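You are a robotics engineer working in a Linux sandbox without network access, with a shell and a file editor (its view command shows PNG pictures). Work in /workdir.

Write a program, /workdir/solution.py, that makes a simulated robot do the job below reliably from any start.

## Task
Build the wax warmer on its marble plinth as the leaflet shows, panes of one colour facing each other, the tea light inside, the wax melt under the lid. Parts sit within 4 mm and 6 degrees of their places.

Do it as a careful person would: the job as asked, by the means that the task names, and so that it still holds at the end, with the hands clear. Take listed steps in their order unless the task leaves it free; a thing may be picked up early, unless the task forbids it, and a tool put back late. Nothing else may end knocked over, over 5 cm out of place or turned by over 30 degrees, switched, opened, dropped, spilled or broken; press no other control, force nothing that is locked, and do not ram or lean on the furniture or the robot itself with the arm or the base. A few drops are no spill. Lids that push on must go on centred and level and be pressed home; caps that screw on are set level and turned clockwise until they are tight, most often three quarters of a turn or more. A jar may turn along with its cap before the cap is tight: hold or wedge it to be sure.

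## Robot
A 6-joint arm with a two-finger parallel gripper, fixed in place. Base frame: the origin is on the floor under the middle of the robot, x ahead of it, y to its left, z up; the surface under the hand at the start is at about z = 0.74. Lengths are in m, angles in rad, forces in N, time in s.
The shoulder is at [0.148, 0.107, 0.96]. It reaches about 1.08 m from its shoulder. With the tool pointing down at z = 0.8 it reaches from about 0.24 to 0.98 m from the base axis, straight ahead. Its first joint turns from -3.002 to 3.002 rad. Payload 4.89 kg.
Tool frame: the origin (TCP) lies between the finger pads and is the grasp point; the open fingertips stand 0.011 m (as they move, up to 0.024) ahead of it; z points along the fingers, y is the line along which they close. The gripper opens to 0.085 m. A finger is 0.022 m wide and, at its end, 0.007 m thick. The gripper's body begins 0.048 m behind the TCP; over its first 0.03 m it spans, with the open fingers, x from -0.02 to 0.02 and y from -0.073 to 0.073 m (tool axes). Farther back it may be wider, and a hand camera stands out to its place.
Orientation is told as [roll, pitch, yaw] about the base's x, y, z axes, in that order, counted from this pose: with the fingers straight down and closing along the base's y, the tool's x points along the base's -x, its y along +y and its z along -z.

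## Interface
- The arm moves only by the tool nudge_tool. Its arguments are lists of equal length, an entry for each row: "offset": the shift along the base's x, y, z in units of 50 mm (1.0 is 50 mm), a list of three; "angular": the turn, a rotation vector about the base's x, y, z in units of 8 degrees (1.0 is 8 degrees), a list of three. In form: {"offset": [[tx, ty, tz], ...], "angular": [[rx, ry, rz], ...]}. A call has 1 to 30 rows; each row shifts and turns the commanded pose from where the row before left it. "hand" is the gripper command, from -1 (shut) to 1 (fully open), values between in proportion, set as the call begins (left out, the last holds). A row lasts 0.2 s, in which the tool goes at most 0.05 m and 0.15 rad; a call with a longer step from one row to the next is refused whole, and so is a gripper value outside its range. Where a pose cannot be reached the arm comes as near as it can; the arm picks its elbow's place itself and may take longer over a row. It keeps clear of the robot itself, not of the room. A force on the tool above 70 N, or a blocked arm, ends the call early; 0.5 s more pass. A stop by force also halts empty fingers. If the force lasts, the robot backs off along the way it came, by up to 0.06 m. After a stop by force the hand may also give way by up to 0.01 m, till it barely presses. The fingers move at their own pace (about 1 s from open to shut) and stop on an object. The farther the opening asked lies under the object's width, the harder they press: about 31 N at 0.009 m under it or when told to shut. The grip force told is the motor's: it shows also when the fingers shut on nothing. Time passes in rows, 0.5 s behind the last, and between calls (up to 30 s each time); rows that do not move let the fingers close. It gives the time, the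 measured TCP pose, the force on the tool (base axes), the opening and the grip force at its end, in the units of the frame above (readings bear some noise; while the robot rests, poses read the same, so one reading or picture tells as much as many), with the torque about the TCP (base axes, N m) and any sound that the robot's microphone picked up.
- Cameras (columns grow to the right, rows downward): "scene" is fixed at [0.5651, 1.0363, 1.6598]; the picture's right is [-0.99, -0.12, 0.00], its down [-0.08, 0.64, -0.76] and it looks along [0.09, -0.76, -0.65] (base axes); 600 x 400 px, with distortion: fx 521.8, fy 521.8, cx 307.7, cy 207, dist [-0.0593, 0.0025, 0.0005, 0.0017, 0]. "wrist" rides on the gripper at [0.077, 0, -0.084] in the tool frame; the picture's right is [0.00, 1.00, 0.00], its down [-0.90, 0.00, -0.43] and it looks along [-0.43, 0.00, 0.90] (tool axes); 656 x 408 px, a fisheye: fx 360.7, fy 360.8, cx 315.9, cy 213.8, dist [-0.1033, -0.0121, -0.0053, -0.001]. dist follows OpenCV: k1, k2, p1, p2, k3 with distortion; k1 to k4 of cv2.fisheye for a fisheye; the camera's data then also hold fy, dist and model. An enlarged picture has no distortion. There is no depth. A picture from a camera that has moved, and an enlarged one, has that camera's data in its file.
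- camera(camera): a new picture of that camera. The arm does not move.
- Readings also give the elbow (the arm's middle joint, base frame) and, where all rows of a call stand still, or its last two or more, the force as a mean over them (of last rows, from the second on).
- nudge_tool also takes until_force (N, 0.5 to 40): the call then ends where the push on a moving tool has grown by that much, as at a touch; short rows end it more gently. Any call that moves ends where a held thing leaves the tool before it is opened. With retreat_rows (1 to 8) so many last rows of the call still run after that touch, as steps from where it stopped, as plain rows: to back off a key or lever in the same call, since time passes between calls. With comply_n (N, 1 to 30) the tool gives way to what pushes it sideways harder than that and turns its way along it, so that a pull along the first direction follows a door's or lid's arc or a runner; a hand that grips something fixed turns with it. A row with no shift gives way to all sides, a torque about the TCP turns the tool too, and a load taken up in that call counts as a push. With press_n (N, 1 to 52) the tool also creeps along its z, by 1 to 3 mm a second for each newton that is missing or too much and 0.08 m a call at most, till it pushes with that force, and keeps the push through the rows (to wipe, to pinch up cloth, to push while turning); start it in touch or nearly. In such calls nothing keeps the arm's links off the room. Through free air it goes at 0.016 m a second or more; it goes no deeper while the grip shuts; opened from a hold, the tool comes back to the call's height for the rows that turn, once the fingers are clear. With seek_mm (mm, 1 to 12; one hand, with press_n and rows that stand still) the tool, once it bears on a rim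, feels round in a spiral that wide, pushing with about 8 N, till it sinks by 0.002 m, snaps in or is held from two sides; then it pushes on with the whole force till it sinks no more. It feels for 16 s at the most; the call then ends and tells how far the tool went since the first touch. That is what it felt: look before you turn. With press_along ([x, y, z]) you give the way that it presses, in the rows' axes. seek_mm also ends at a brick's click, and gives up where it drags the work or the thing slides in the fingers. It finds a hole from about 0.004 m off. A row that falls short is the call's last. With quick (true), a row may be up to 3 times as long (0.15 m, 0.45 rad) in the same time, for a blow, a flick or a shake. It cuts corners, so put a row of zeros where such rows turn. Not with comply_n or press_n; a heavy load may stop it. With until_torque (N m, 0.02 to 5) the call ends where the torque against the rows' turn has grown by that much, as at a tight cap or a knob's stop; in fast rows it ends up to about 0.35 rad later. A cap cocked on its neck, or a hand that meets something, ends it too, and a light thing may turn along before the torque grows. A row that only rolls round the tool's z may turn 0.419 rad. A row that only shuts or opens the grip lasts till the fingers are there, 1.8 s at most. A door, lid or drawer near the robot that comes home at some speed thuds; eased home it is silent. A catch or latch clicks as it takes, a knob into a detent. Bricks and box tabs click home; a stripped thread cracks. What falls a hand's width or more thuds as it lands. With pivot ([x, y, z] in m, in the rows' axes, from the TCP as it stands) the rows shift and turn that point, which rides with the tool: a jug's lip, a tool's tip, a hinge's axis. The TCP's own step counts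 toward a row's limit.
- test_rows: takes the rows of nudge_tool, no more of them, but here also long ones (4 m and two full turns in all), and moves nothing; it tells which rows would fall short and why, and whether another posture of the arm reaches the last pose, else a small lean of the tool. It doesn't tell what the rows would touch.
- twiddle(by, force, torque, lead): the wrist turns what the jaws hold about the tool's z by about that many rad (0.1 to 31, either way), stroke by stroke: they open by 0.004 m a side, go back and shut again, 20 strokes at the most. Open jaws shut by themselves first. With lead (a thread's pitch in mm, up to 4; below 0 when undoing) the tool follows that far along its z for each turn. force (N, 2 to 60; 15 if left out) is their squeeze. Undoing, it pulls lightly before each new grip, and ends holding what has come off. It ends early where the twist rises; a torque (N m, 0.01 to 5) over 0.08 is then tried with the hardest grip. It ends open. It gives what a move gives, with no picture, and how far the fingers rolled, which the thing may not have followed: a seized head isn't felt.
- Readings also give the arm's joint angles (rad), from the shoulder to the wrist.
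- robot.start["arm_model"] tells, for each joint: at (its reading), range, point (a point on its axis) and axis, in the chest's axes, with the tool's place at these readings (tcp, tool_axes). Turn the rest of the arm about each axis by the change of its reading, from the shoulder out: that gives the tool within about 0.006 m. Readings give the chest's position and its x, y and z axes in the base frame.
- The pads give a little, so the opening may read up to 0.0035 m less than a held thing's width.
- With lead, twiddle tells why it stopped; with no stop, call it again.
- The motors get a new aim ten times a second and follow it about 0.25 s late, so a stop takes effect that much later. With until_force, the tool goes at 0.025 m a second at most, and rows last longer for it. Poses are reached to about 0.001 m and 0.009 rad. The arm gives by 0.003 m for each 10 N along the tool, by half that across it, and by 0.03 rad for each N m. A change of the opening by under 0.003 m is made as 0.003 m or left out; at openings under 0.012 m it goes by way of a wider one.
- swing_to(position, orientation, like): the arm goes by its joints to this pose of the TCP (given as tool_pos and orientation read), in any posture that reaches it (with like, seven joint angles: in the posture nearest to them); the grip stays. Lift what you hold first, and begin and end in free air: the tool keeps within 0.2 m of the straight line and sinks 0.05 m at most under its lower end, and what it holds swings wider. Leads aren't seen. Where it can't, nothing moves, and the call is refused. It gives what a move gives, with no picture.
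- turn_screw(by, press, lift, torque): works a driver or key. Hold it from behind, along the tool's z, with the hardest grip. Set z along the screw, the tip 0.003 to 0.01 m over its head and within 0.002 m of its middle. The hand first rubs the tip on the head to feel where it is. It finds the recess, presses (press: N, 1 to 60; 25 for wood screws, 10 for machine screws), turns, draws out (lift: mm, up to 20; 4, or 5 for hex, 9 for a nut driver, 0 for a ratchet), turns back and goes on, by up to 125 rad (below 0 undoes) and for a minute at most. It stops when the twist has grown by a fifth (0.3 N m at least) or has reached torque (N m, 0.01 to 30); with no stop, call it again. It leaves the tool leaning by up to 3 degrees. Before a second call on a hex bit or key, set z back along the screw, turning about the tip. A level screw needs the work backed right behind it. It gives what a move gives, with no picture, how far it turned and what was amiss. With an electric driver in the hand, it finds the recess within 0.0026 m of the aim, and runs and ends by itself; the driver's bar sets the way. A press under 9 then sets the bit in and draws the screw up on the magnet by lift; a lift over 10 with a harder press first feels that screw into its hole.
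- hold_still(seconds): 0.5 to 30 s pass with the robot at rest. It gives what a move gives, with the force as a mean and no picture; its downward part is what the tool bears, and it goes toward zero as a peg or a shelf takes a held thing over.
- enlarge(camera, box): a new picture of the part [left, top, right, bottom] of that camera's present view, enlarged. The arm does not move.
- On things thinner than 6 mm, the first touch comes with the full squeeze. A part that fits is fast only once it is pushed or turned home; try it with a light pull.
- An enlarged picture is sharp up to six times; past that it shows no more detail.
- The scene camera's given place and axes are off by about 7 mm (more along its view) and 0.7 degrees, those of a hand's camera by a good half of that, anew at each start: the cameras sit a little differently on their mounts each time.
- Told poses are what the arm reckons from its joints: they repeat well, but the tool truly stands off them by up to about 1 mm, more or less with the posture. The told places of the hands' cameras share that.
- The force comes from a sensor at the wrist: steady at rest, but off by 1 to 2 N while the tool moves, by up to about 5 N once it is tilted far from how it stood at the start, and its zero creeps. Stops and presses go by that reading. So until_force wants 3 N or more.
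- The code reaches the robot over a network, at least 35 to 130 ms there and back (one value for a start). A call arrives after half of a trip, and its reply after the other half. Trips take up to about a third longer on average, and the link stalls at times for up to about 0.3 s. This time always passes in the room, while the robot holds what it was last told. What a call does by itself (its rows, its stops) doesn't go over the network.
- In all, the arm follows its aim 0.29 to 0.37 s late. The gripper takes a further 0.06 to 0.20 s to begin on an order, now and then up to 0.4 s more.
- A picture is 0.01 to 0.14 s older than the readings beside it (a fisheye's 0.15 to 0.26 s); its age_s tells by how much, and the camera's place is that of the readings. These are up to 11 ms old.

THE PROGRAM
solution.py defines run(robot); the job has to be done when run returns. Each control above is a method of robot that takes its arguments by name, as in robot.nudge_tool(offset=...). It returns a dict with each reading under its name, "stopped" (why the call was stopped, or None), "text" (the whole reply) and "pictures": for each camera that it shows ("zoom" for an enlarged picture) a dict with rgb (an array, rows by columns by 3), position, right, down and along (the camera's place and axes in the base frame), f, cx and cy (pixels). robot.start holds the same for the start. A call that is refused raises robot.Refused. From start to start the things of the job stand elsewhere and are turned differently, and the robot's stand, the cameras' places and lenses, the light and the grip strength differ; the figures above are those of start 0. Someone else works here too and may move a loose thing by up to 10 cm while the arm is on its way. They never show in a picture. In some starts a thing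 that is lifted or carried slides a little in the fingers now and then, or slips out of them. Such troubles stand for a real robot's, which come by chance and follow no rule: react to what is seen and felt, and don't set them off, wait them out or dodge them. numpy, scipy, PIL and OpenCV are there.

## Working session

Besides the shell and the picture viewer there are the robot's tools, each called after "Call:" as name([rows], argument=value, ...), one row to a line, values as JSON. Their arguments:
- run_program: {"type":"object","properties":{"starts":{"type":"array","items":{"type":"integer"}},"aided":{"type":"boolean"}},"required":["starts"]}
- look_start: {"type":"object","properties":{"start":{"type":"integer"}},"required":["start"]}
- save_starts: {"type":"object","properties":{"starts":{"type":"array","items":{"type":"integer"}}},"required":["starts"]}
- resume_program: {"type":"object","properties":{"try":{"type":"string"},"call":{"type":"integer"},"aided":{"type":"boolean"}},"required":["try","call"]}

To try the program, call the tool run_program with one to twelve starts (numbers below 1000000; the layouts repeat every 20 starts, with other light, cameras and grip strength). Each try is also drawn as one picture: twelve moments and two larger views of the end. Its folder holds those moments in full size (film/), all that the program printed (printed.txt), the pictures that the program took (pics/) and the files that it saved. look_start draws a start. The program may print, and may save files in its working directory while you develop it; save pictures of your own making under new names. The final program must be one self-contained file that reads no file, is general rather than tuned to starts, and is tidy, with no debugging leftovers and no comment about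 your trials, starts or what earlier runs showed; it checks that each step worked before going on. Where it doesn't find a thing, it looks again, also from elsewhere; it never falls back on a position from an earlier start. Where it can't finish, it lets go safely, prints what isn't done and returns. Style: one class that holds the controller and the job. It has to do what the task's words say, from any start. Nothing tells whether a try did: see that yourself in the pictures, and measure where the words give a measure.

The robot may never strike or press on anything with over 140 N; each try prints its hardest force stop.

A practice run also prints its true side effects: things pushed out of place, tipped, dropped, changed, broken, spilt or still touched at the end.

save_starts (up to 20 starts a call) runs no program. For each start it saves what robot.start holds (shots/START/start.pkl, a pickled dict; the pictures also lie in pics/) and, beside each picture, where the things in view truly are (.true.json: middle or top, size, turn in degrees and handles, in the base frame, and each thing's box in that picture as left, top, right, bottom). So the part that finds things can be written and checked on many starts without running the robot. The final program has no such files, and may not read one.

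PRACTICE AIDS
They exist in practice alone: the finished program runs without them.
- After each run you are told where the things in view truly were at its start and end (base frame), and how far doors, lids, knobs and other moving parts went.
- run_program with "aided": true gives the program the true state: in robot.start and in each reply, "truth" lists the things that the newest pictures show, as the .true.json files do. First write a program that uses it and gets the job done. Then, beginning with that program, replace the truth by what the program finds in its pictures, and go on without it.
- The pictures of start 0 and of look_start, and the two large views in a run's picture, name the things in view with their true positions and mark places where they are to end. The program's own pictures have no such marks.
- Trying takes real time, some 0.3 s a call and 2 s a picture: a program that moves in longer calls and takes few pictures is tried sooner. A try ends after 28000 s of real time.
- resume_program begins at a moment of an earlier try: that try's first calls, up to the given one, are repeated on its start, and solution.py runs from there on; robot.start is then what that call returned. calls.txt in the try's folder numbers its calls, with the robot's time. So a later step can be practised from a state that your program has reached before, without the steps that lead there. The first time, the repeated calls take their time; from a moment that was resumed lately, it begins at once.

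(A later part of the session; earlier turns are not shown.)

```bash
cd /workdir && cat src/b_vision.py
```

```text
# ------------------------------------------------------------------ vision
# A view is a picture with its camera's pose and lens, and the boxes that stand
# in the way of the camera: the fingers, their load and other things.

CELL = 2 * MM


def make_view(picture, correction, fingers=(), load=()):
    axes = np.column_stack([picture["right"], picture["down"], picture["along"]])
    told = shift(*picture["position"])
    told[:3, :3] = Rotation.from_matrix(axes).as_matrix()
    logs = np.log(picture["rgb"].astype(np.float32) + 14)
    mixing = np.array([[1 / 3, 1, 0], [1 / 3, -1, 0.7], [1 / 3, 0, -0.7]], np.float32)
    return Record(rgb=picture["rgb"], smooth_rgb=cv2.blur(picture["rgb"], (3, 3)), image=logs @ mixing, fields={},
                  told=told, pose=told @ correction, fingers=list(fingers), load=list(load), blockers=list(fingers),
                  focal=np.array([picture["f"], picture.get("fy", picture["f"])]),
                  centre=np.array([picture["cx"], picture["cy"]]), size=np.array(picture["rgb"].shape[1::-1]),
                  fisheye=picture["dist"] if picture.get("model") == "fisheye" else None)


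def project(view, points, camera=None):
    camera = view.pose if camera is None else camera
    local = (points - camera[:3, 3]) @ camera[:3, :3]
    if view.fisheye is None:
        return local[..., :2] / np.maximum(local[..., 2:], 1e-6) * view.focal + view.centre
    radius = np.linalg.norm(local[..., :2], axis=-1, keepdims=True) + 1e-12
    angle = np.minimum(np.arctan2(radius, local[..., 2:]), 1.25)
    bent = angle * (1 + angle ** 2 * np.polyval(view.fisheye[::-1], angle ** 2))
    return local[..., :2] / radius * bent * view.focal + view.centre


def in_sight(view, points):
    pixels = project(view, points)
    sight = points - view.pose[:3, 3]
    inside = ((pixels > 3) & (pixels < view.size - 4)).all(1)
    inside &= sight @ view.pose[:3, 2] > 0.5 * np.linalg.norm(sight, axis=1)
    return inside & ~hidden_by(view.blockers, view.pose[:3, 3], points)


def showing(view, edges, pose):
    """The rows of an edge model that the view shows when the thing is at pose."""
    sight = moved(inverse(pose), view.pose[:3, 3]) - edges[:, :3]
    a, b = (sight * edges[:, 6:9]).sum(1) > 0, (sight * edges[:, 9:12]).sum(1) > 0
    edges = edges[(a ^ b) | (a & b & (edges[:, 12] > 0))]
    return edges[in_sight(view, moved(pose, edges[:, :3]))]


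def outline(view, edges, pose):
    """Pixels of the edge points, and the unit normals of the edges there."""
    pixels = project(view, moved(pose, edges[:, :3]))
    along = project(view, moved(pose, edges[:, :3] + 1e-4 * edges[:, 3:6])) - pixels
    along /= np.linalg.norm(along, axis=1, keepdims=True) + 1e-12
    return pixels, along[:, ::-1] * [-1, 1]


def pixel_size(view, pose):
    """About how wide a pixel is at the thing, in m."""
    return abs((pose[:3, 3] - view.pose[:3, 3]) @ view.pose[:3, 2]) / view.focal[0]


def edge_field(image, blur, faint=0.05):
    """Edge directions as doubled angles; their length nears 1 for any step clearly above faint."""
    smooth = cv2.GaussianBlur(image, (0, 0), blur)
    gx, gy = (cv2.Sobel(smooth, cv2.CV_32F, *order, scale=2.5 * blur / 8) for order in ((1, 0), (0, 1)))
    xx, xy, yy = (gx * gx).sum(2), (gx * gy).sum(2), (gy * gy).sum(2)
    return np.dstack([xx - yy, 2 * xy]) / (xx + yy + faint ** 2)[..., None]


def chroma(rgb):
    logs = np.log(np.asarray(rgb, np.float32) + 2)
    return logs[..., :2] - logs[..., 1:]


def table_grey(view):
    """The camera's colour cast, from the greys of a picture of the table."""
    smooth = cv2.blur(view.rgb, (5, 5))[::4, ::4]
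    tints = chroma(smooth)
    return np.median(tints[(np.linalg.norm(tints, axis=2) < 0.25) & (smooth.mean(2) > 50)], axis=0)


def has_colour(rgb, colour, grey):
    middle, leeway = COLOURS[colour]
    return np.linalg.norm((chroma(rgb) - grey - middle) / leeway, axis=-1) < 1


def alike(colour, other):
    """Whether the one colour may be taken for the other."""
    (a, a_leeway), (b, b_leeway) = np.array(COLOURS[colour]), np.array(COLOURS[other])
    return np.linalg.norm((a - b) / (a_leeway + b_leeway)) < 1


def colour_share(views, points, colour, grey):
    """How many of the points that are in sight have the colour."""
    hits = []
    for view in views:
        u, v = np.round(project(view, points[in_sight(view, points)])).astype(int).T
        hits.extend(has_colour(view.smooth_rgb[v, u], colour, grey))
    return float(np.mean(hits)) if len(hits) > 3 else None


def make_plan(views, low, high):
    """A grid over a part of the table, on which the views are laid over each other."""
    x, y = (np.arange(a, b + 4 * CELL, CELL) for a, b in zip(low, high))
    return Record(views=views, x=x[:len(x) // 4 * 4], y=y[:len(y) // 4 * 4], fields={})


def plan_field(plan, z):
    """The edges on the level plane at z (rows along y), as a mean that favours the steep views."""
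    if z not in plan.fields:
        x, y = np.meshgrid(plan.x.reshape(-1, 4).mean(1), plan.y.reshape(-1, 4).mean(1))
        points = np.dstack([x, y, np.full_like(x, z)])
        total, weights = 0, 0.02
        for view in plan.views:
            sight = view.pose[:3, 3] - points
            seen = in_sight(view, points.reshape(-1, 3)).reshape(x.shape)
            weight = cv2.erode(seen * (sight[..., 2] / np.linalg.norm(sight, axis=2)) ** 4, np.ones((3, 3)))
            weight, pixels = (cv2.resize(a.astype(np.float32), None, fx=4, fy=4)
                              for a in (weight, project(view, points)))
            blur = max(0.3, 0.4 * CELL * view.focal[0] / max(view.pose[2, 3] - z, 0.05))
            flat = cv2.remap(cv2.GaussianBlur(view.image, (0, 0), blur), pixels, None, cv2.INTER_LINEAR)
            total, weights = total + edge_field(flat, 0.9) * weight[..., None], weights + weight
        plan.fields[z] = total / weights[..., None]
    return plan.fields[z]


def scan(plan, edges, yaws, count, z=TABLE):
    """The best places of a level thing by its level upper edges: (score, pose), best first."""
    edges = edges[(edges[:, 8] > 0.6) & (np.abs(edges[:, 5]) < 0.1)]
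    heights = np.round(edges[:, 2] / (2 * MM)) * 2 * MM
    radius = int(np.linalg.norm(edges[:, :2], axis=1).max() / CELL) + 2
    best, best_yaw = -1.0, 0.0
    for yaw in yaws:
        score = 0
        for height in np.unique(heights):
            rows = placed(turn(z=yaw), edges[heights == height])
            u, v = (np.round(rows[:, :2] / CELL).astype(int) + radius).T
            normal = 2 * np.arctan2(rows[:, 3], -rows[:, 4])
            kernel = np.zeros((2, 2 * radius + 1, 2 * radius + 1), np.float32)
            np.add.at(kernel, (slice(None), v, u), [np.cos(normal), np.sin(normal)])
            field = plan_field(plan, round(z + height, 3))
            score = score + sum(cv2.filter2D(field[..., k], -1, kernel[k], borderType=cv2.BORDER_CONSTANT)
                                for k in range(2)) / len(edges)
        best, best_yaw = np.maximum(best, score), np.where(score > best, yaw, best_yaw)
    v, u = np.nonzero((best == cv2.dilate(best, np.ones((15, 15)))) & (best > 0.12))
    order = np.argsort(-best[v, u])[:count]
    return [(float(best[i, j]), level(plan.x[j], plan.y[i], z, best_yaw[i, j])) for i, j in zip(v[order], u[order])]


def edge_points(view, edges, pose, reach):
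    """For each edge point the nearest clear edge in the picture: pixels, normals, which were found."""
    pixels, normals = outline(view, edges, pose)
    steps = np.arange(-reach - 1.5, reach + 1.6, 0.5)
    across = np.array([-1.5, 0, 1.5])[:, None, None, None] * (normals[:, ::-1] * [-1, 1])[:, None]
    samples = pixels[:, None] + steps[:, None] * normals[:, None] + across
    if "smooth" not in view.fields:
        view.fields["smooth"] = cv2.GaussianBlur(view.image, (0, 0), 0.8)
    profiles = np.stack([map_coordinates(view.fields["smooth"][..., c], [samples[..., 1], samples[..., 0]],
                                         order=1, mode="nearest").mean(0) for c in range(3)], -1)
    strength = np.linalg.norm(profiles[:, 4:] - profiles[:, :-4], axis=2)
    before, here, after = strength[:, :-2], strength[:, 1:-1], strength[:, 2:]
    offsets = steps[3:-3] + 0.25 * (before - after) / np.minimum(before - 2 * here + after, -1e-9)
    peaks = (here >= before) & (here > after) & (here > 0.03)
    merit = np.where(peaks, np.sqrt(here) * np.exp(-(steps[3:-3] / reach) ** 2), 0)
    pick = np.arange(len(pixels)), merit.argmax(1)
    found = merit[pick] > 0
    return pixels + np.where(found, offsets[pick], 0)[:, None] * normals, normals, found


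def agreement(views, edges, pose, within):
    """The share of the edge points in sight that lie on an edge of the pictures, and their number."""
    hits = []
    for view in views:
        rows = showing(view, edges, pose)
        if len(rows):
            leeway = max(within / pixel_size(view, pose @ shift(*rows[:, :3].mean(0))), 0.8)
            pixels, normals = outline(view, rows, pose)
            targets, _, found = edge_points(view, rows, pose, leeway + 1)
            aligned = field_at(view, 1.2, pixels, normals) > 0.1
            hits.append(found & aligned & (np.linalg.norm(targets - pixels, axis=1) < leeway))
    hits = np.concatenate(hits) if hits else np.zeros(0)
    return (float(hits.mean()) if len(hits) else 0.0), len(hits)


def field_at(view, blur, pixels, normals):
    """How well the picture's edges at the pixels run the way the model's do, from -1 to 1."""
    if blur not in view.fields:
        view.fields[blur] = edge_field(view.image, blur)
    u, v = np.moveaxis(np.clip(np.round(pixels), 0, view.size - 1).astype(int), -1, 0)
    field = view.fields[blur][v, u]
    x, y = normals[..., 0], normals[..., 1]
    return field[..., 0] * (x * x - y * y) + field[..., 1] * 2 * x * y


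def rough_fits(views, edges, start, spread, pivot, count, grain):
    """The likeliest of a cloud of twists about the pivot, each within the spread (m, rad) of start."""
    random = np.random.default_rng(0)
    frame = start @ shift(*pivot)
    shown = [(view, showing(view, edges, start)) for view in views]
    shown = [(view, rows[::max(1, len(rows) // 120)]) for view, rows in shown if len(rows)]
    if not shown:
        return [np.zeros(6)]

    def scores(twists, detail):
        turns = Rotation.from_rotvec(twists[:, 3:]).as_matrix()
        total = 0
        for view, rows in shown:
            points = np.einsum("kij,nj->kni", turns, rows[:, :3] - pivot) + twists[:, None, :3]
            blur = 1.2 * 2 ** np.clip(round(math.log2(grain * detail / pixel_size(view, frame) / 1.2)), 0, 3)
            normals = outline(view, rows, start)[1]
            total = total + field_at(view, blur, project(view, moved(frame, points)), normals).sum(1)
        return total

    twists = random.uniform(-1, 1, (5000, 6)) * spread
    twists[:1000] *= 0.35
    twists[0] = 0
    seeds = twists[np.argsort(-scores(twists, 0.6 * MM))[:40]]
    for scale, detail in ((0.15, 0.5 * MM), (0.08, 0.3 * MM), (0.04, 0.2 * MM), (0.02, 0.15 * MM)):
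        cloud = seeds[:, None] + random.normal(0, scale, (len(seeds), 60, 6)) * spread
        cloud[:, 0] = seeds
        marks = scores(cloud.reshape(-1, 6), detail).reshape(len(seeds), -1)
        order = np.argsort(-marks.max(1))[:max(count, len(seeds) * 2 // 3)]
        seeds = cloud[order, marks.argmax(1)[order]]
    return list(seeds[:count])


def fit(views, edges, start, spread, pivot=(0, 0, 0), count=3, grain=1):
    """Fits an edge model to the views, near start. The spread tells how far it may lie off in its
    own axes, as three shifts in mm and three turns about the pivot in degrees."""
    spread = np.asarray(spread, float) * [MM, MM, MM, DEG, DEG, DEG]
    leeway = np.maximum(spread / 2, 1e-6)
    pivot = np.asarray(pivot, float)

    def pose_at(six):
        return start @ shift(*pivot) @ twist(six) @ shift(*-pivot)

    results = []
    for six in rough_fits(views, edges, start, spread, pivot, count, grain):
        for reach in (0.8 * MM, 0.5 * MM, 0.35 * MM):
            pose, matches = pose_at(six), []
            for view in views:
                rows = showing(view, edges, pose)
                if len(rows):
                    size = pixel_size(view, pose @ shift(*rows[:, :3].mean(0)))
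                    targets, normals, found = edge_points(view, rows, pose, max(grain * reach / size, 2))
                    matches.append((view, rows[found, :3], targets[found], normals[found],
                                    max(0.6, 0.3 * grain * reach / size)))

            def residuals(x):
                at = pose_at(x)
                misses = [((project(view, moved(at, points)) - targets) * normals).sum(1) / noise
                          for view, points, targets, normals, noise in matches]
                softened = [np.sign(miss) * np.sqrt(np.log1p(miss ** 2)) for miss in misses]
                return np.concatenate(softened + [x / leeway])

            six = least_squares(residuals, six, x_scale=leeway, max_nfev=8).x
        quality, points = agreement(views, edges, pose_at(six), grain * 0.3 * MM)
        results.append(Record(pose=pose_at(six), quality=quality, points=points))
    return max(results, key=lambda result: result.quality)


def table_rim(views, grey):
    """Points round the rim of the grey table top, as far as it lies in the table's area."""
    x, y = (np.arange(a, b, 0.01) for a, b in zip(*TABLE_AREA))
    marks = [np.pad(np.where(has_colour(view.smooth_rgb, "pale", grey), 1, -0.5), 1) for view in views]
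    plain = votes(views, marks, np.stack(np.meshgrid(x, y, TABLE, indexing="ij"), -1)[:, :, 0]) > 0
    front = max(x[(plain.mean(1) < 0.6) & (x < 0.5)], default=x[0]) + 0.01
    sides = y[plain[(x > front) & (x < 0.8)].mean(0) > 0.5]
    right, left = (sides[0], sides[-1]) if len(sides) else (y[0], y[-1])
    corners = [(front, right, TABLE), (front, left, TABLE), (x[-1], left, TABLE), (x[-1], right, TABLE)]
    return np.vstack([np.linspace(corners[k - 1], corners[k], 60) for k in range(4)])


def evidence(view, colour, grey, known, rim):
    """How much each pixel speaks for a lost thing of this colour, from -1 to 1. Beyond the table's
    rim, and where a known thing may hide it or be taken for it, a pixel says little."""
    brightness = view.smooth_rgb.mean(2)
    match = has_colour(view.smooth_rgb, colour, grey) & (brightness > 12)
    if alike(colour, "pale"):
        match &= brightness > 1.12 * cv2.medianBlur(brightness.astype(np.uint8), 151)
    border = np.clip(project(view, rim), -9999, 9999).astype(np.int32)
    table = cv2.fillPoly(np.zeros(match.shape, np.uint8), [border], 1)
    marks = (np.where(match, 1, -1) * np.where(table, 1, 0.15)).astype(np.float32)
    covers = [(view.fingers + view.load, True)]
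    covers += [(body(thing), thing.name == "leaflet" or any(alike(colour, other) for other in thing.colours))
               for thing in known]
    for boxes, confusing in covers:
        for pose, half in boxes:
            points = box_points([(pose, half + 4 * MM)], 30 * MM)
            points = points[(points - view.pose[:3, 3]) @ view.pose[:3, 2] > 20 * MM]
            if len(points) > 2:
                hull = cv2.convexHull(np.round(project(view, points)).astype(np.int32))
                covered = cv2.fillConvexPoly(np.zeros(marks.shape, np.uint8), hull, 1) > 0
                marks[covered] = np.clip(marks[covered], -0.2, 0.2 if confusing else 1)
    return cv2.copyMakeBorder(cv2.GaussianBlur(marks, (0, 0), 1.5), 1, 1, 1, 1, cv2.BORDER_CONSTANT, value=0)


def votes(views, marks, points):
    """The evidence for the points, summed over the views."""
    total = 0
    for view, picture in zip(views, marks):
        u, v = np.moveaxis(np.clip(project(view, points) + 1.5, 0, view.size + 1).astype(int), -1, 0)
        total = total + picture[v, u]
    return total


def blobs(views, marks, low, high, cell, count, likely):
    """The middles of the places over a part of the table with the most evidence, which counts less
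    far from the likely point."""
    axes = [np.arange(a, b, cell) for a, b in zip((*low, TABLE + 2 * MM), (*high, TABLE + 0.19))]
    grid = np.stack(np.meshgrid(*axes, indexing="ij"), -1)
    weight = np.maximum(votes(views, marks, grid) - 1.05, 0) ** 2
    weight /= 1 + (np.linalg.norm((grid - likely)[..., :2], axis=-1) / 0.12) ** 2
    found = []
    for _ in range(count):
        density = gaussian_filter(weight, 12 * MM / cell, mode="constant")
        if density.max() <= 0:
            break
        near = np.linalg.norm(grid - grid[np.unravel_index(density.argmax(), density.shape)], axis=-1) < 0.07
        found.append(np.average(grid[near], axis=0, weights=weight[near] + 1e-9))
        weight[near] = 0
    return found


def tumbled_poses(views, marks, kind, near, boxes, count):
    """The poses near a point, turned in any way, that best explain the evidence. Which end is up, the
    evidence hardly tells."""
    random = np.random.default_rng(0)
    middle = np.array([0, 0, kind.size[2] / 2])
    model = 0.93 * (kind.edges[random.permutation(len(kind.edges))[:90], :3] - middle)
    boxes = [each for each in boxes if apart(each[0], shift(*near)) < 0.2]

    def scores(turns, places):
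        points = np.einsum("kij,nj->kni", turns.as_matrix(), model) + places[:, None]
        some = points[:, :16].reshape(-1, 3)
        buried = (distance_to(boxes, some) < -3 * MM) | (some[:, 2] < TABLE - 2 * MM)
        return votes(views, marks, points).mean(1) / len(views) - buried.reshape(len(places), -1).mean(1)

    turns, places = Rotation.from_quat(random.normal(size=(6000, 4))), near + random.normal(0, 9 * MM, (6000, 3))
    best = np.argsort(-scores(turns, places))[:50]
    for scale in (1, 0.7, 0.5, 0.35, 0.25, 0.15, 0.1):
        parents = np.repeat(best, 50)
        noise = random.normal(0, scale, (len(parents), 6)) * (np.arange(len(parents)) % 50 > 0)[:, None]
        turns = Rotation.from_rotvec(noise[:, 3:] * 14 * DEG) * turns[parents]
        places = places[parents] + noise[:, :3] * 7 * MM
        result = scores(turns, places).reshape(-1, 50)
        best = (50 * np.arange(len(result)) + result.argmax(1))[np.argsort(-result.max(1))]
    return [shift(*places[k]) @ turn(*turns[k].as_rotvec()) @ turn(x=flip) @ shift(*-middle)
            for k in best[:count] for flip in ((0,) if kind.reversible else (0, math.pi))]


def calibrate(views, edges, pose):
    """The camera's true pose against its told one, from views of a level thing near pose."""
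    x = np.zeros(9)

    def thing(x):
        return pose @ level(x[6], x[7], 0, x[8])

    matches = []
    for view in views:
        own = fit([view], edges, pose, (12, 12, 10, 1.5, 1.5, 4))
        if own.quality > 0.45:
            rows = showing(view, edges, own.pose)
            targets, normals, found = edge_points(view, rows, own.pose, 2.5)
            matches.append((view, rows[found, :3], targets[found], normals[found]))
    if len(matches) < max(4, len(views) - 1):
        return None

    def residuals(x):
        misses = [((project(view, moved(thing(x), points), view.told @ twist(x)) - targets) * normals).sum(1)
                  for view, points, targets, normals in matches]
        return np.concatenate(misses + [x[:3] / (4 * MM), x[3:6] / (0.5 * DEG)])

    for scale in (10, 3, 0.7):
        solved = least_squares(residuals, x, loss="cauchy", f_scale=scale, x_scale=MM)
        x = solved.x
    return Record(correction=twist(x), pose=thing(x), miss=float(np.median(np.abs(solved.fun))))
```

```bash
cd /workdir && sed -n 1,420p src/c_job.py
```

```text
# ----------------------------------------------------------------- the job

SURVEY_PLACES = ((0.38, 0.3), (0.66, 0.3), (0.71, -0.07), (0.42, -0.07), (0.38, -0.44), (0.66, -0.44))
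SURVEY_HEIGHT = 1.08
TABLE_AREA = (0.16, -0.78), (1.12, 0.62)
NUDGES = np.array([(0, 0), (0, 1), (0, -1), (1.5, 0), (-1.5, 0), (0, 2), (0, -2), (0, 3), (0, -3)]) * 0.9 * MM


class Builder:
    """Drives the arm and builds the warmer. Whatever goes wrong in a step raises RuntimeError."""

    def __init__(self, robot):
        self.robot = robot
        self.held = self.grip = None
        self.in_hand = np.eye(4)
        self.read(robot.start)
        self.aim = self.hand
        self.correction = np.eye(4)
        self.grey = np.zeros(2)
        self.surveys = 0
        self.lens = make_view(robot.start["pictures"]["wrist"], self.correction)
        self.mount = inverse(self.hand) @ self.lens.told

        self.plinth, self.leaflet = new_thing("plinth"), new_thing("leaflet")
        self.block, self.stand = new_thing("post block"), new_thing("pane stand")
        self.posts = [new_thing("post", self.block, place) for place in BLOCK_HOLES]
        self.panes = [new_thing("pane", self.stand, place) for place in STAND_SLOTS]
        self.loose = [new_thing(name) for name in
                      ("top frame", "candle cup", "tea light", "wax melt", "melting dish", "lid")]
        self.things = [self.plinth, self.leaflet, self.block, self.stand] + self.loose + self.posts + self.panes
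        self.table_places = []

    # ---- moving

    def read(self, reply):
        self.reply = reply
        self.opening = reply["opening"]
        self.hand = shift(*reply["tool_pos"])
        self.hand[:3, :3] = Rotation.from_euler("xyz", reply["orientation"]).as_matrix()
        if self.held:
            self.held.pose = self.hand @ self.in_hand

    def send(self, steps, rest=0, **options):
        """Runs the hand through the steps, a row for each. Tells whether it was stopped on the way."""
        steps = list(steps) + [steps[-1] if steps else self.aim] * rest
        for first in range(0, len(steps), 30):
            poses = [self.aim] + steps[first:first + 30]
            pairs = list(zip(poses, poses[1:]))
            offsets = [(b[:3, 3] - a[:3, 3]) / 0.05 for a, b in pairs]
            turns = [Rotation.from_matrix(b[:3, :3] @ a[:3, :3].T).as_rotvec() / (8 * DEG) for a, b in pairs]
            self.read(self.robot.nudge_tool(offset=np.array(offsets).tolist(), angular=np.array(turns).tolist(),
                                            **options))
            self.aim = poses[-1]
            off = inverse(self.aim) @ self.hand
            if self.reply["stopped"] or np.linalg.norm(off[:3, 3]) > 3 * MM or tilt_of(off) > 1.5 * DEG:
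                self.aim = self.hand
            self.check_hold()
            if self.reply["stopped"]:
                return True
        return False

    def check_hold(self):
        if self.held and self.opening < max(self.grip.width - 6 * MM, 1.2 * MM):
            lost, self.held = self.held, None
            lost.found = False
            raise RuntimeError(f"the {lost.name} has left the fingers")

    def glide(self, *goals, stride=40 * MM, rest=0):
        """A free move through the goals, with a pause at each corner."""
        steps = []
        for start, goal in zip((self.aim,) + goals, goals):
            if not np.allclose(start, goal, atol=1e-5):
                steps += steps[-1:] + between(start, goal, stride, 0.13)
        if self.send(steps, rest):
            raise RuntimeError(f"the arm was {self.reply['stopped']}")

    def feel(self, goal, force, stride=2 * MM):
        """A slow move that ends at a touch. Tells whether it did."""
        return self.send(between(self.aim, goal, stride, 0.02), until_force=force)

    def set_opening(self, opening):
        self.send([], rest=4, hand=float(np.clip(2 * opening / 0.085 - 1, -1, 1)))

    def settle(self, goal, point=(0, 0, 0), within=0.35 * MM):
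        """Brings the hand to the goal so exactly that a point of it is right. The arm ignores the
        smallest steps, so it comes in by a short hop and twist."""
        for _ in range(3):
            self.glide(shift(z=5 * MM) @ goal @ turn(z=1.5 * DEG), goal, stride=15 * MM, rest=1)
            miss = moved(goal, point) - moved(self.hand, point)
            if np.linalg.norm(miss[:2]) < within and tilt_of(inverse(goal) @ self.hand) < 0.3 * DEG:
                break
            self.aim = self.hand
        if np.linalg.norm(miss) > 3 * MM:
            raise RuntimeError("the arm does not reach the place")
        self.aim = goal

    def rise(self, height):
        self.glide(within_reach(shift(z=max(0, height - self.aim[2, 3])) @ self.aim))

    # ---- keeping clear

    def known(self, *ignored):
        return [thing for thing in self.things
                if thing.found and all(thing is not other for other in (self.held, *ignored))]

    def obstacles(self, *ignored):
        return [each for thing in self.known(*ignored) for each in body(thing)]

    @staticmethod
    def room_at(hand, points, boxes):
        """The reach to spare at a pose, and the gap between all that moves and the boxes."""
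        spare, arm = arm_at(hand)
        near = [each for each in boxes if apart(each[0], hand) < 0.5]
        return spare, distance_to(near, np.vstack([moved(hand, points), arm])).min()

    def way_to(self, goal):
        """The lowest clear way to the goal, or None: up, across and down. It stays above the height
        of the loose parts, which someone may have moved."""
        start = self.aim
        boxes = self.obstacles() + [box(shift(z=TABLE), (-0.2, -1, -0.05), (1.3, 1, 0.025))]
        points = hand_points(self.opening)
        if self.held:
            points = np.vstack([points, box_points(body(self.held, self.in_hand), 10 * MM)])
        ends = [(end[:3, 3], self.room_at(end, points, boxes)[1]) for end in (start, goal)]

        def shortfall(way, enough):
            worst = 0.0
            for a, b in zip(way, way[1:]):
                for pose in between(a, b, 20 * MM, 0.15):
                    wanted = min([25 * MM] + [gap + 0.3 * np.linalg.norm(pose[:3, 3] - end) for end, gap in ends])
                    spare, gap = self.room_at(pose, points, boxes)
                    worst = max(worst, wanted - gap - 2 * MM, -3 * spare)
                    if worst > enough:
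                        return worst
            return worst

        ways = [[start, goal]]
        options = itertools.product(np.arange(0, 0.31, 0.025), (0, 0.06, 0.12, 0.2))
        for rise, pull in sorted(options, key=lambda option: option[0] + 0.8 * option[1]):
            first, last = (shift(z=max(start[2, 3], goal[2, 3]) + rise - end[2, 3]) @ end for end in (start, goal))
            ways.append([start, within_reach(first), within_reach(first, pull), within_reach(last, pull),
                         within_reach(last), goal])
        best, least = None, 18 * MM
        for way in ways:
            lack = shortfall(way, least)
            if lack < least:
                best, least = way[1:], lack
            if least <= 0:
                break
        return best

    def travel(self, goal):
        way = self.way_to(goal)
        if way is None:
            raise RuntimeError("there is no clear way for the arm")
        self.glide(*way, rest=2)

    def awkwardness(self, poses, points, boxes):
        """A cost for working at these poses; infinite where the hand cannot be."""
        if abs(yaw_of(poses[0])) > 160 * DEG or tilt_of(poses[0]) > 70 * DEG:
            return math.inf
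        if min(arm_at(pose)[0] for pose in poses) < 3 * MM:
            return math.inf
        spare, gap = np.min([self.room_at(pose, points, boxes) for pose in poses], axis=0)
        if min(gap, moved(poses[0], points)[:, 2].min() - TABLE) < 0.3 * MM:
            return math.inf
        return (4 * max(0, 1 - gap / (15 * MM)) ** 2 + max(0, 1 - spare / (25 * MM)) ** 2
                + tilt_of(poses[0]) / (16 * DEG) + 0.3 * (yaw_of(poses[0]) / QUARTER) ** 2)

    # ---- seeing

    def picture(self, points=None):
        """A view of the hand camera, enlarged to the points if there are any."""
        fingers = finger_boxes(self.hand, self.opening)
        if points is None:
            fingers = [(middle, half + 4 * MM) for middle, half in fingers]
            shot = self.robot.camera(camera="wrist")["pictures"]["wrist"]
        else:
            self.lens.pose = self.hand @ self.mount @ self.correction
            pixels = np.clip(project(self.lens, points), (110, 0), self.lens.size - (110, 1))
            low, high = pixels.min(0), pixels.max(0)
            half = np.clip((high - low).max() / 2 + 8, 55, self.lens.size[1] / 2 - 1)
            middle = np.clip((low + high) / 2, half, self.lens.size - 1 - half)
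            frame = [int(value) for value in np.concatenate([middle - half, middle + half])]
            shot = self.robot.enlarge(camera="wrist", box=frame)["pictures"]["zoom"]
        return make_view(shot, self.correction, fingers, body(self.held) if self.held else [])

    def close_up(self, *things):
        return self.picture(box_points([each for thing in things for each in body(thing)], 30 * MM))

    def survey(self):
        """Pictures of the whole table; each survey takes them from other places."""
        dx, dy = ((0, 0), (-0.05, 0.1), (0.04, -0.1))[self.surveys % 3]
        self.surveys += 1
        self.rise(SURVEY_HEIGHT)
        views = []
        for x, y in SURVEY_PLACES if self.hand[1, 3] > -0.07 else SURVEY_PLACES[::-1]:
            self.glide(within_reach(level(x + dx, y + dy, SURVEY_HEIGHT)), stride=45 * MM, rest=2)
            views.append(self.picture())
        self.grey = np.median([table_grey(view) for view in views], axis=0)
        return views

    def look_around(self, point, size):
        """Enlarged pictures of the space round a point, from above and from three sides."""
        points = box_points([(shift(*point), np.full(3, size / 2))], size)
        boxes, views = self.obstacles(), []
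        for back, yaw in ((0.07, -1.3), (0.1, 0), (-0.03, 0), (0.07, 1.3)):
            poses = [within_reach(level(*point[:2], max(point[2] + 0.17, 0.98), yaw) @ shift(-back), pull)
                     for pull in (0, 0.04, 0.08, 0.12)]
            clear = [pose for pose in poses if self.room_at(pose, hand_points(self.opening), boxes)[1] > 20 * MM]
            way = clear and self.way_to(clear[0])
            if way:
                self.glide(*way, rest=2)
                views.append(self.picture(points))
        return views

    def contents(self, thing):
        """All that stands in the thing or on it."""
        inner = [other for other in self.things if other.host is thing]
        return inner + [each for other in inner for each in self.contents(other)]

    def relocate(self, thing, pose):
        change = pose @ inverse(thing.pose)
        for each in [thing] + self.contents(thing):
            each.pose, each.found = change @ each.pose, True

    def unblock(self, views, *things):
        """Lets everything but these things stand in the way of the views."""
        boxes = self.obstacles(*things)
        for view in views:
            view.blockers = view.fingers + boxes + ([] if any(thing is self.held for thing in things) else view.load)

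    def measure(self, views, thing, spread, pivot=(0, 0, 0)):
        """Fits a thing to the views near where it is thought to be. Gives the fit if it is good."""
        self.unblock(views, thing)
        result = fit(views, thing.kind.edges, thing.pose, spread, pivot, grain=thing.kind.grain)
        return result if result.quality > (0.45 if thing.kind.sides else 0.6) and result.points >= 25 else None

    def tint(self, views, thing, pose):
        """How much of the thing shows its colour."""
        shares = [colour_share(views, moved(pose, thing.kind.patch), colour, self.grey) for colour in thing.colours]
        return max(0.5 if share is None else share for share in shares)

    def seek(self, plan, thing):
        """Looks for an upright thing and its contents on the plan of the table."""
        group = [(each, inverse(thing.pose) @ each.pose) for each in [thing] + self.contents(thing)]
        members = [each for each, _ in group]
        edges = np.vstack([placed(place, each.kind.coarse) for each, place in group])
        if thing is self.leaflet:
            plan = make_plan(plan.views, (self.plinth.pose[0, 3], TABLE_AREA[0][1]), TABLE_AREA[1])
            yaws = np.arange(-30, 31, 1.5) * DEG
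        elif thing.kind.sides:
            yaws = yaw_of(thing.pose) + np.arange(-180 / thing.kind.sides, 180 / thing.kind.sides, 3) * DEG
        else:
            yaws = [0.0]
        self.unblock(plan.views, *members)
        best, best_merit = None, 0.15
        for score, pose in scan(plan, edges, yaws, 8):
            if distance_to(self.obstacles(*members), moved(pose, [[0, 0, 5 * MM]]))[0] < 8 * MM:
                continue
            if thing is self.leaflet:
                result = fit(plan.views, thing.kind.edges, pose, (10, 50, 0, 0, 0, 2), count=1, grain=3)
                score, pose = 1.5 * score * result.quality, result.pose
            shares = [self.tint(plan.views, each, pose @ place) for each, place in group]
            merit = score * min(1, shares[0] / 0.6) * min(1, np.mean(shares[1:] or [1]) / 0.6)
            if merit > best_merit:
                best, best_merit = pose, merit
        if best is not None:
            self.relocate(thing, best)
        return best is not None

    def find(self, things, views=None, rounds=3):
        """Finds upright things on the table, looking from elsewhere while one is missing. Gives the
        last views."""
        for _ in range(rounds):
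            seen, views = views or self.survey(), None
            for view in seen:
                view.pose = view.told @ self.correction
            plan = make_plan(seen, *TABLE_AREA)
            things = [thing for thing in things if not self.seek(plan, thing)]
            if not things:
                break
        return seen

    def search(self, step, views):
        """Looks for a part that has fallen and may lie anywhere, turned in any way."""
        part, kind = step.part, step.part.kind
        places = [step] + self.rests_for(part) if part.sort in ("post", "pane") else [step]
        rim, last, pivot = table_rim(views, self.grey), middle_of(part)[:3, 3], (0, 0, kind.size[2] / 2)
        spread = np.array([5, 5, 5, 7, 7, {"post": 30}.get(part.sort, 7 if kind.sides else 0)])

        def marks_of(pictures):
            return [evidence(view, part.colours[0], self.grey, self.known(part), rim) for view in pictures]

        for point in blobs(views, marks_of(views), *TABLE_AREA, 7 * MM, 2, last) + [last]:
            close = self.look_around(point, kind.size.max() + 30 * MM)
            marks = marks_of(close)
            starts = [seat_of(place) for place in places if apart(seat_of(place), shift(*point)) < 0.08]
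            for near in blobs(close, marks, point[:2] - 0.09, point[:2] + 0.09, 4 * MM, 1, point):
                starts += tumbled_poses(close, marks, kind, near, self.obstacles(part), 10)
            self.unblock(close, part)
            fits = [fit(close, kind.edges, start, spread, pivot, 1, kind.grain) for start in starts]
            fits.sort(key=lambda each: (0.35 - each.quality) * each.points)
            for each in fits[:2]:
                result = fit(close, kind.edges, each.pose, spread / 2, pivot, grain=kind.grain)
                if result.quality > 0.53 and result.points >= 60 and self.tint(close, part, result.pose) > 0.25:
                    part.found, part.host, part.pose, part.views = True, None, laid_flat(part, result.pose), close
                    for place in places:
                        if lies_at(part, result.pose, seat_of(place), 5 * MM, 7 * DEG):
                            part.host, part.pose, part.views = place.host, seat_of(place), []
                    return

    def look_for(self, step):
        """Finds a part that is not where it was thought to be."""
        part = step.part
        part.misses += 1
        part.views = []
        self.set_opening(0.085)
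        upright = part.misses == 1 and (part.host or part.sort not in ("post", "pane"))
        views = self.find([part.host or part] if upright else [], rounds=1)
        if not part.found:
            self.search(step, views)
        if not part.found:
            raise RuntimeError(f"the {part.name} is not to be seen")

    def calibrate_camera(self):
        """Looks at the plinth from several sides to learn how the camera sits on the hand."""
        views = []
        for forward, height, yaw in ((0, 0.98, 0), (0, 0.92, 1.5), (0.04, 0.92, 0.75), (-0.04, 0.92, 0),
                                     (0.04, 0.92, -0.75), (0, 0.92, -1.5)):
            pose = level(*self.plinth.pose[:2, 3], height, yaw) @ shift(forward)
            self.glide(within_reach(pose), rest=2)
            views.append(self.close_up(self.plinth))
        result = calibrate(views, self.plinth.kind.edges, self.plinth.pose)
        if result is None or result.miss > 1.2:
            return False
        self.correction = result.correction
        self.relocate(self.plinth, result.pose)
        return True

    def get_bearings(self):
        """Finds everything on the table and tells the panes apart."""
        self.set_opening(0.085)
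        for _ in range(4):
            views = self.find([self.plinth], rounds=1)
            if self.plinth.found and self.calibrate_camera():
                break
            self.plinth.found = False
        else:
            raise RuntimeError("the plinth is not to be seen")
        views = views + self.find([self.leaflet, self.block, self.stand] + self.loose, views)
        if not self.block.found or not self.stand.found:
            raise RuntimeError("the posts or the panes are not to be seen")
        self.table_places = [thing.pose for thing in self.loose if thing.found]
        self.unblock(views, *self.panes)

        def greenness(pane):
            green, orange = (colour_share(views, moved(pane.pose, pane.kind.patch), colour, self.grey) or 0
                             for colour in ("green", "orange"))
            return green - orange

        self.panes.sort(key=greenness)
        for pane, colour in zip(self.panes, ("orange", "orange", "green", "green")):
            pane.colours, pane.name = [colour], f"{colour} pane"

    # ---- choosing

    def steps(self):
        """The leaflet's steps: the part, what it goes into, its place there, and how deep it goes in."""
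        frame, cup, light, melt, dish, lid = self.loose
        plan = [(cup, self.plinth, shift(z=22 * MM), 6), (light, cup, shift(z=14.5 * MM), 8.5)]
        plan += [(post, self.plinth, shift(*corner, 8 * MM), 20) for post, corner in zip(self.posts, CORNERS)]
        plan += [(pane, self.plinth, turn(z=k * QUARTER) @ shift(0, 46 * MM, 28 * MM), 104)
                 for pane, k in zip(self.panes, (0, 2, 1, 3))]
        plan += [(frame, self.plinth, shift(z=116 * MM), 16), (dish, frame, shift(z=6 * MM), 8),
                 (melt, dish, shift(z=11.5 * MM), 14.5), (lid, dish, shift(z=19.5 * MM), 6.5)]
        return [Record(part=part, host=host, place=place, depth=depth * MM) for part, host, place, depth in plan]

    def rests_for(self, part):
        """Steps that stand a part in a free place of its rack or of the table."""
        rack, places = {"post": (self.block, BLOCK_HOLES), "pane": (self.stand, STAND_SLOTS)}.get(
            part.sort, (None, self.table_places))
        depth = rack.kind.size[2] - places[0][2, 3] if rack else 0
        rests = [Record(part=part, host=rack, place=place, depth=depth) for place in places]
        boxes = self.obstacles(part, rack)
        return [rest for rest in rests
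                if distance_to(boxes, box_points(body(part, seat_of(rest)), 10 * MM)).min() > 10 * MM]

    @staticmethod
    def gap_for(part, grip):
        """How far the fingers open to go round a part."""
        return min(grip.width + (14 if part.kind.sides else 18) * MM, 0.085)

    @staticmethod
    def hover_for(part, grip, hand):
        """The pose, back along the fingers, from which the camera looks at a part."""
        return hand @ shift(z=min(part.kind.size[2] - grip.tips[2], 25 * MM) + 25 * MM)

    def choose_spin(self, step, grip):
        """The best of the alike turns of a part in its seat, as (cost, spin)."""
        points = hand_points(min(grip.width + 9 * MM, 0.085))
        boxes = self.obstacles(step.part, step.host)
        options = []
        for spin in step.part.kind.spins:
            hand = seat_of(step) @ spin @ grip.pose
            options.append((self.awkwardness([hand, shift(z=step.depth + 8 * MM) @ hand], points, boxes), spin))
        return min(options, key=lambda option: option[0])

    def choose_grip(self, part, grips, steps):
        """The grip and the step that suit each other and the way the part lies, or None. The part's
        pose becomes that of its likenesses to which the grip belongs."""
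        boxes = self.obstacles(part)
        best, least = None, math.inf
        for grip in sorted(grips, key=lambda grip: tilt_of(grip.pose)):
            if tilt_of(grip.pose) / (16 * DEG) > least or any(grip is other for other in part.failed_grips):
                continue
            shut = finger_boxes(np.eye(4), max(grip.width - 4 * MM, 0))[::3]
            points = np.vstack([hand_points(self.gap_for(part, grip)), box_points(shut, 9 * MM)])
            takes = []
            for like in part.kind.likenesses:
```

```bash
cd /workdir && sed -n 421,900p src/c_job.py
```

```text
                grasp = part.pose @ like @ grip.pose
                poses = [grasp, self.hover_for(part, grip, grasp), shift(z=25 * MM) @ grasp]
                takes.append((self.awkwardness(poses, points, boxes), like))
            taking, like = min(takes, key=lambda option: option[0])
            for step in steps if taking < least else []:
                cost = taking + self.choose_spin(step, grip)[0]
                if cost < least:
                    best, least = (like, grip, step), cost
        if best is None:
            return None
        part.pose = part.pose @ best[0]
        return best[1:]

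    # ---- handling

    def spot(self, part):
        """Measures a part from where the hand hovers. Tells whether it is there."""
        view = self.close_up(part, part.host or part)
        if part.views:
            self.unblock([view], part)
            return agreement([view], part.kind.edges, part.pose, 1.5 * MM)[0] > 0.4
        if part.host:
            rack = self.measure([view], part.host, (8, 8, 0, 0, 0, 4))
            if rack is None:
                return False
            self.relocate(part.host, rack.pose)
            result = self.measure([view], part, (2, 2, 0, 2, 2, 3))
        else:
            result = self.measure([view], part, (10, 10, 0, 0, 0, 5 if part.kind.sides else 0))
        if result is None or (not part.host and self.tint([view], part, result.pose) < 0.25):
            return False
        part.pose = level(*result.pose[:3, 3], yaw_of(result.pose))
        return True

    def approach(self, step):
        """Hovers over the part with open fingers. Gives the grip, and the step for which it serves:
        the given one, or one that first stands the part up."""
        part = step.part
        usual, slanted = GRIPS[part.sort]
        for _ in range(3):
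            choice = (self.choose_grip(part, usual, [step])
                      or self.choose_grip(part, usual + slanted, self.rests_for(part)))
            if choice is None:
                part.found = False
                raise RuntimeError(f"the hand cannot get at the {part.name}")
            grip, expected = choice[0], part.pose
            self.set_opening(self.gap_for(part, grip))
            self.travel(self.hover_for(part, grip, part.pose @ grip.pose))
            if not self.spot(part):
                part.found = False
                raise RuntimeError(f"the {part.name} is not where it was")
            if apart(part.pose, expected) < 8 * MM:
                break
        return choice

    def take(self, part, grip):
        part.failed_grips.append(grip)
        grasp = part.pose @ grip.pose
        hover = self.hover_for(part, grip, grasp)
        self.settle(hover, within=0.6 * MM)
        touched = self.feel(grasp, 5, stride=4 * MM)
        if not touched or np.linalg.norm(self.hand[:3, 3] - grasp[:3, 3]) < 2.5 * MM:
            self.set_opening(max(grip.width - 12 * MM, 0))
            if abs(self.opening - grip.width) < min(4 * MM, grip.width / 2):
                dx, _, dz = (inverse(self.hand) @ grasp)[:3, 3]
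                self.held, self.grip, self.in_hand = part, grip, shift(dx, 0, dz) @ inverse(grip.pose)
                top = part.host.pose[2, 3] + part.host.kind.size[2] if part.host else part.pose[2, 3]
                lift = within_reach(shift(z=top - part.pose[2, 3] + 25 * MM) @ self.aim)
                part.host, part.misses, part.views = None, 0, []
                if not self.feel(lift, 20, stride=5 * MM):
                    part.failed_grips = []
                    return
                self.glide(grasp, stride=5 * MM)
                self.held = None
            self.set_opening(self.gap_for(part, grip))
        self.glide(hover, stride=10 * MM)
        part.found = False
        raise RuntimeError(f"the fingers could not take the {part.name}")

    def measure_hold(self, view):
        """Measures how the part sits in the fingers. It may have slid or turned, but a small change
        in height or tilt is more likely the fit's own error."""
        part, grip = self.held, self.grip
        spin = 1 if part.kind.sides else 0

        def measured(along, down, tilt):
            spread = (1, along, down, tilt, spin, spin) if grip.edgewise else (along, 1, down, spin, tilt, spin)
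            return self.measure([view], part, spread, grip.tips)

        result, turned = measured(8, 22, 1), measured(12, 22, 20)
        if turned and tilt_of(inverse(part.pose) @ turned.pose) > 4.5 * DEG and (
                not result or turned.quality > result.quality + 0.05):
            result = turned
        elif result and np.abs((inverse(part.pose) @ result.pose)[:3, 3]).max() < 2 * MM:
            result = measured(2, 0, 1.5 if part.kind.size[2] > 50 * MM else 0) or result
        if result:
            self.in_hand, part.pose = inverse(self.hand) @ result.pose, result.pose

    def measure_site(self, view, step):
        """Measures what the part goes into; panes and the frame go by the tops of the posts, too."""
        host = step.host
        posts = self.posts if host is self.plinth and step.part.sort in ("pane", "top frame") else []
        edges = np.vstack([host.kind.edges] + [placed(inverse(host.pose) @ post.pose, POST_TOP) for post in posts])
        self.unblock([view], host, *posts)
        result = fit([view], edges, host.pose, (4, 4, 0, 0, 0, 1.5 if host.kind.sides else 0))
        if result.quality > 0.4 and result.points >= 25:
            self.relocate(host, result.pose)
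            return True
        return False

    def lower(self, step, seat):
        """Lowers the held part into the seat by feel. Tells whether it went in; if not, lifts it again."""
        part = self.held

        def hand_at(height, sideways=0.0):
            return shift(z=height) @ seat @ shift(y=sideways) @ inverse(self.in_hand)

        self.settle(hand_at(step.depth + 2.5 * MM), self.in_hand[:3, 3])
        touched = False
        if part.sort == "pane" and step.host is self.plinth:
            # A wiggle draws a leaning post's groove over the pane's edge.
            entered = step.depth - 10 * MM
            touched = self.feel(hand_at(entered), 4)
            if not touched:
                self.glide(*(hand_at(entered, way * MM) for way in (1.8, -1.8, 0)), stride=2 * MM)
                touched = self.feel(hand_at(8 * MM), 5, stride=4 * MM)
        if not touched:
            self.feel(hand_at(-4 * MM), 10 if part.sort == "post" else 4, stride=1.5 * MM)
        height = part.pose[2, 3] - seat[2, 3]
        # A round part drops the last bit, where the fingertips meet the rim of its seat.
        tips = moved(self.hand, [0, 0, -tip_length(self.opening)])[2] - part.pose[2, 3]
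        drop = 0 if part.kind.sides else max(0, step.depth - tips + PAD * math.sin(tilt_of(self.hand)))
        if height < max(2.5 * MM, step.depth / 10, 6 * MM * (step.host is None)) + drop:
            return True
        self.glide(shift(z=step.depth + 6 * MM - height) @ self.aim, stride=6 * MM)
        return False

    def put(self, step):
        """Carries the held part to its seat, puts it in and lets go."""
        part, grip = self.held, self.grip
        spin = self.choose_spin(step, grip)[1]
        for nudges in (NUDGES[:1], NUDGES[:1], NUDGES):
            seat = seat_of(step) @ spin
            above = shift(z=step.depth + 25 * MM) @ seat @ inverse(self.in_hand)
            self.travel(within_reach(above @ shift(0 if part.kind.sides else 25 * MM)))
            site = moved(seat, spots(35, step.depth / MM)[:, :3])
            view = self.picture(np.vstack([box_points(body(part), 30 * MM), site]))
            self.measure_hold(view)
            if step.host and not self.measure_site(view, step):
                self.find([self.plinth if step.host.fitted else step.host], rounds=1)
            elif any(self.lower(step, seat_of(step) @ shift(*nudge) @ spin) for nudge in nudges):
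                break
        else:
            raise RuntimeError(f"the {part.name} does not go in")
        part.host, part.pose = step.host, seat_of(step) @ spin
        self.let_go()

    def let_go(self):
        part, self.held = self.held, None
        self.set_opening(self.grip.width + 9 * MM)
        self.glide(self.hover_for(part, self.grip, self.aim), stride=8 * MM, rest=2)

    def is_seated(self, step):
        """Looks whether a part that has just been let go sits in its place."""
        part = step.part
        if part.sort == "pane":
            self.glide(within_reach(shift(z=25 * MM) @ self.aim @ shift(y=20 * MM)), rest=2)
        result = self.measure([self.close_up(part)], part, (3, 3, 4, 4, 4, 4) if part.kind.sides else (4, 4, 0, 0, 0, 0))
        return result is not None and lies_at(part, result.pose, seat_of(step), 3.5 * MM, 5.5 * DEG)

    def install(self, step):
        """Builds one part in and checks it, going back to whatever went wrong."""
        part = step.part
        for _ in range(10):
            try:
                if self.held:
                    self.set_down()
                if not part.found:
                    self.look_for(step)
                if part.host is step.host:
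                    return
                grip, goal = self.approach(step)
                self.take(part, grip)
                self.put(goal)
                if goal is step:
                    if self.is_seated(step):
                        return
                    part.found, part.host, part.misses = False, None, 1
            except RuntimeError as trouble:
                print(f"Trying again: {trouble}.")
        raise RuntimeError(f"the {part.name} could not be built in")

    def set_down(self):
        """Stands the held part in a free place."""
        rests = [(self.choose_spin(rest, self.grip)[0], rest) for rest in self.rests_for(self.held)]
        cost, rest = min(rests, key=lambda option: option[0], default=(math.inf, None))
        if cost == math.inf:
            raise RuntimeError(f"there is no place to put the {self.held.name} down")
        self.put(rest)

    def withdraw(self):
        """Lets go of whatever is still held, on the table, and takes the hand away."""
        for place in self.table_places:
            if self.held and distance_to(self.obstacles(), place[None, :3, 3])[0] > 0.05:
                self.travel(within_reach(shift(z=0.03) @ place @ inverse(self.in_hand)))
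                self.feel(shift(z=-0.06) @ self.aim, 5, stride=4 * MM)
                self.let_go()
        self.glide(within_reach(shift(z=0.08) @ self.aim), within_reach(shift(z=0.08) @ self.aim, 0.12))

    def work(self):
        try:
            self.get_bearings()
            for step in self.steps():
                self.install(step)
                step.part.fitted = True
        except (RuntimeError, self.robot.Refused) as trouble:
            missing = [step.part.name for step in self.steps() if not step.part.fitted]
            print(f"Stopped: {trouble}. Not built in: {', '.join(missing)}.")
        try:
            self.withdraw()
        except (RuntimeError, self.robot.Refused) as trouble:
            print(f"The hand could not be taken away: {trouble}.")


def run(robot):
    Builder(robot).work()
```

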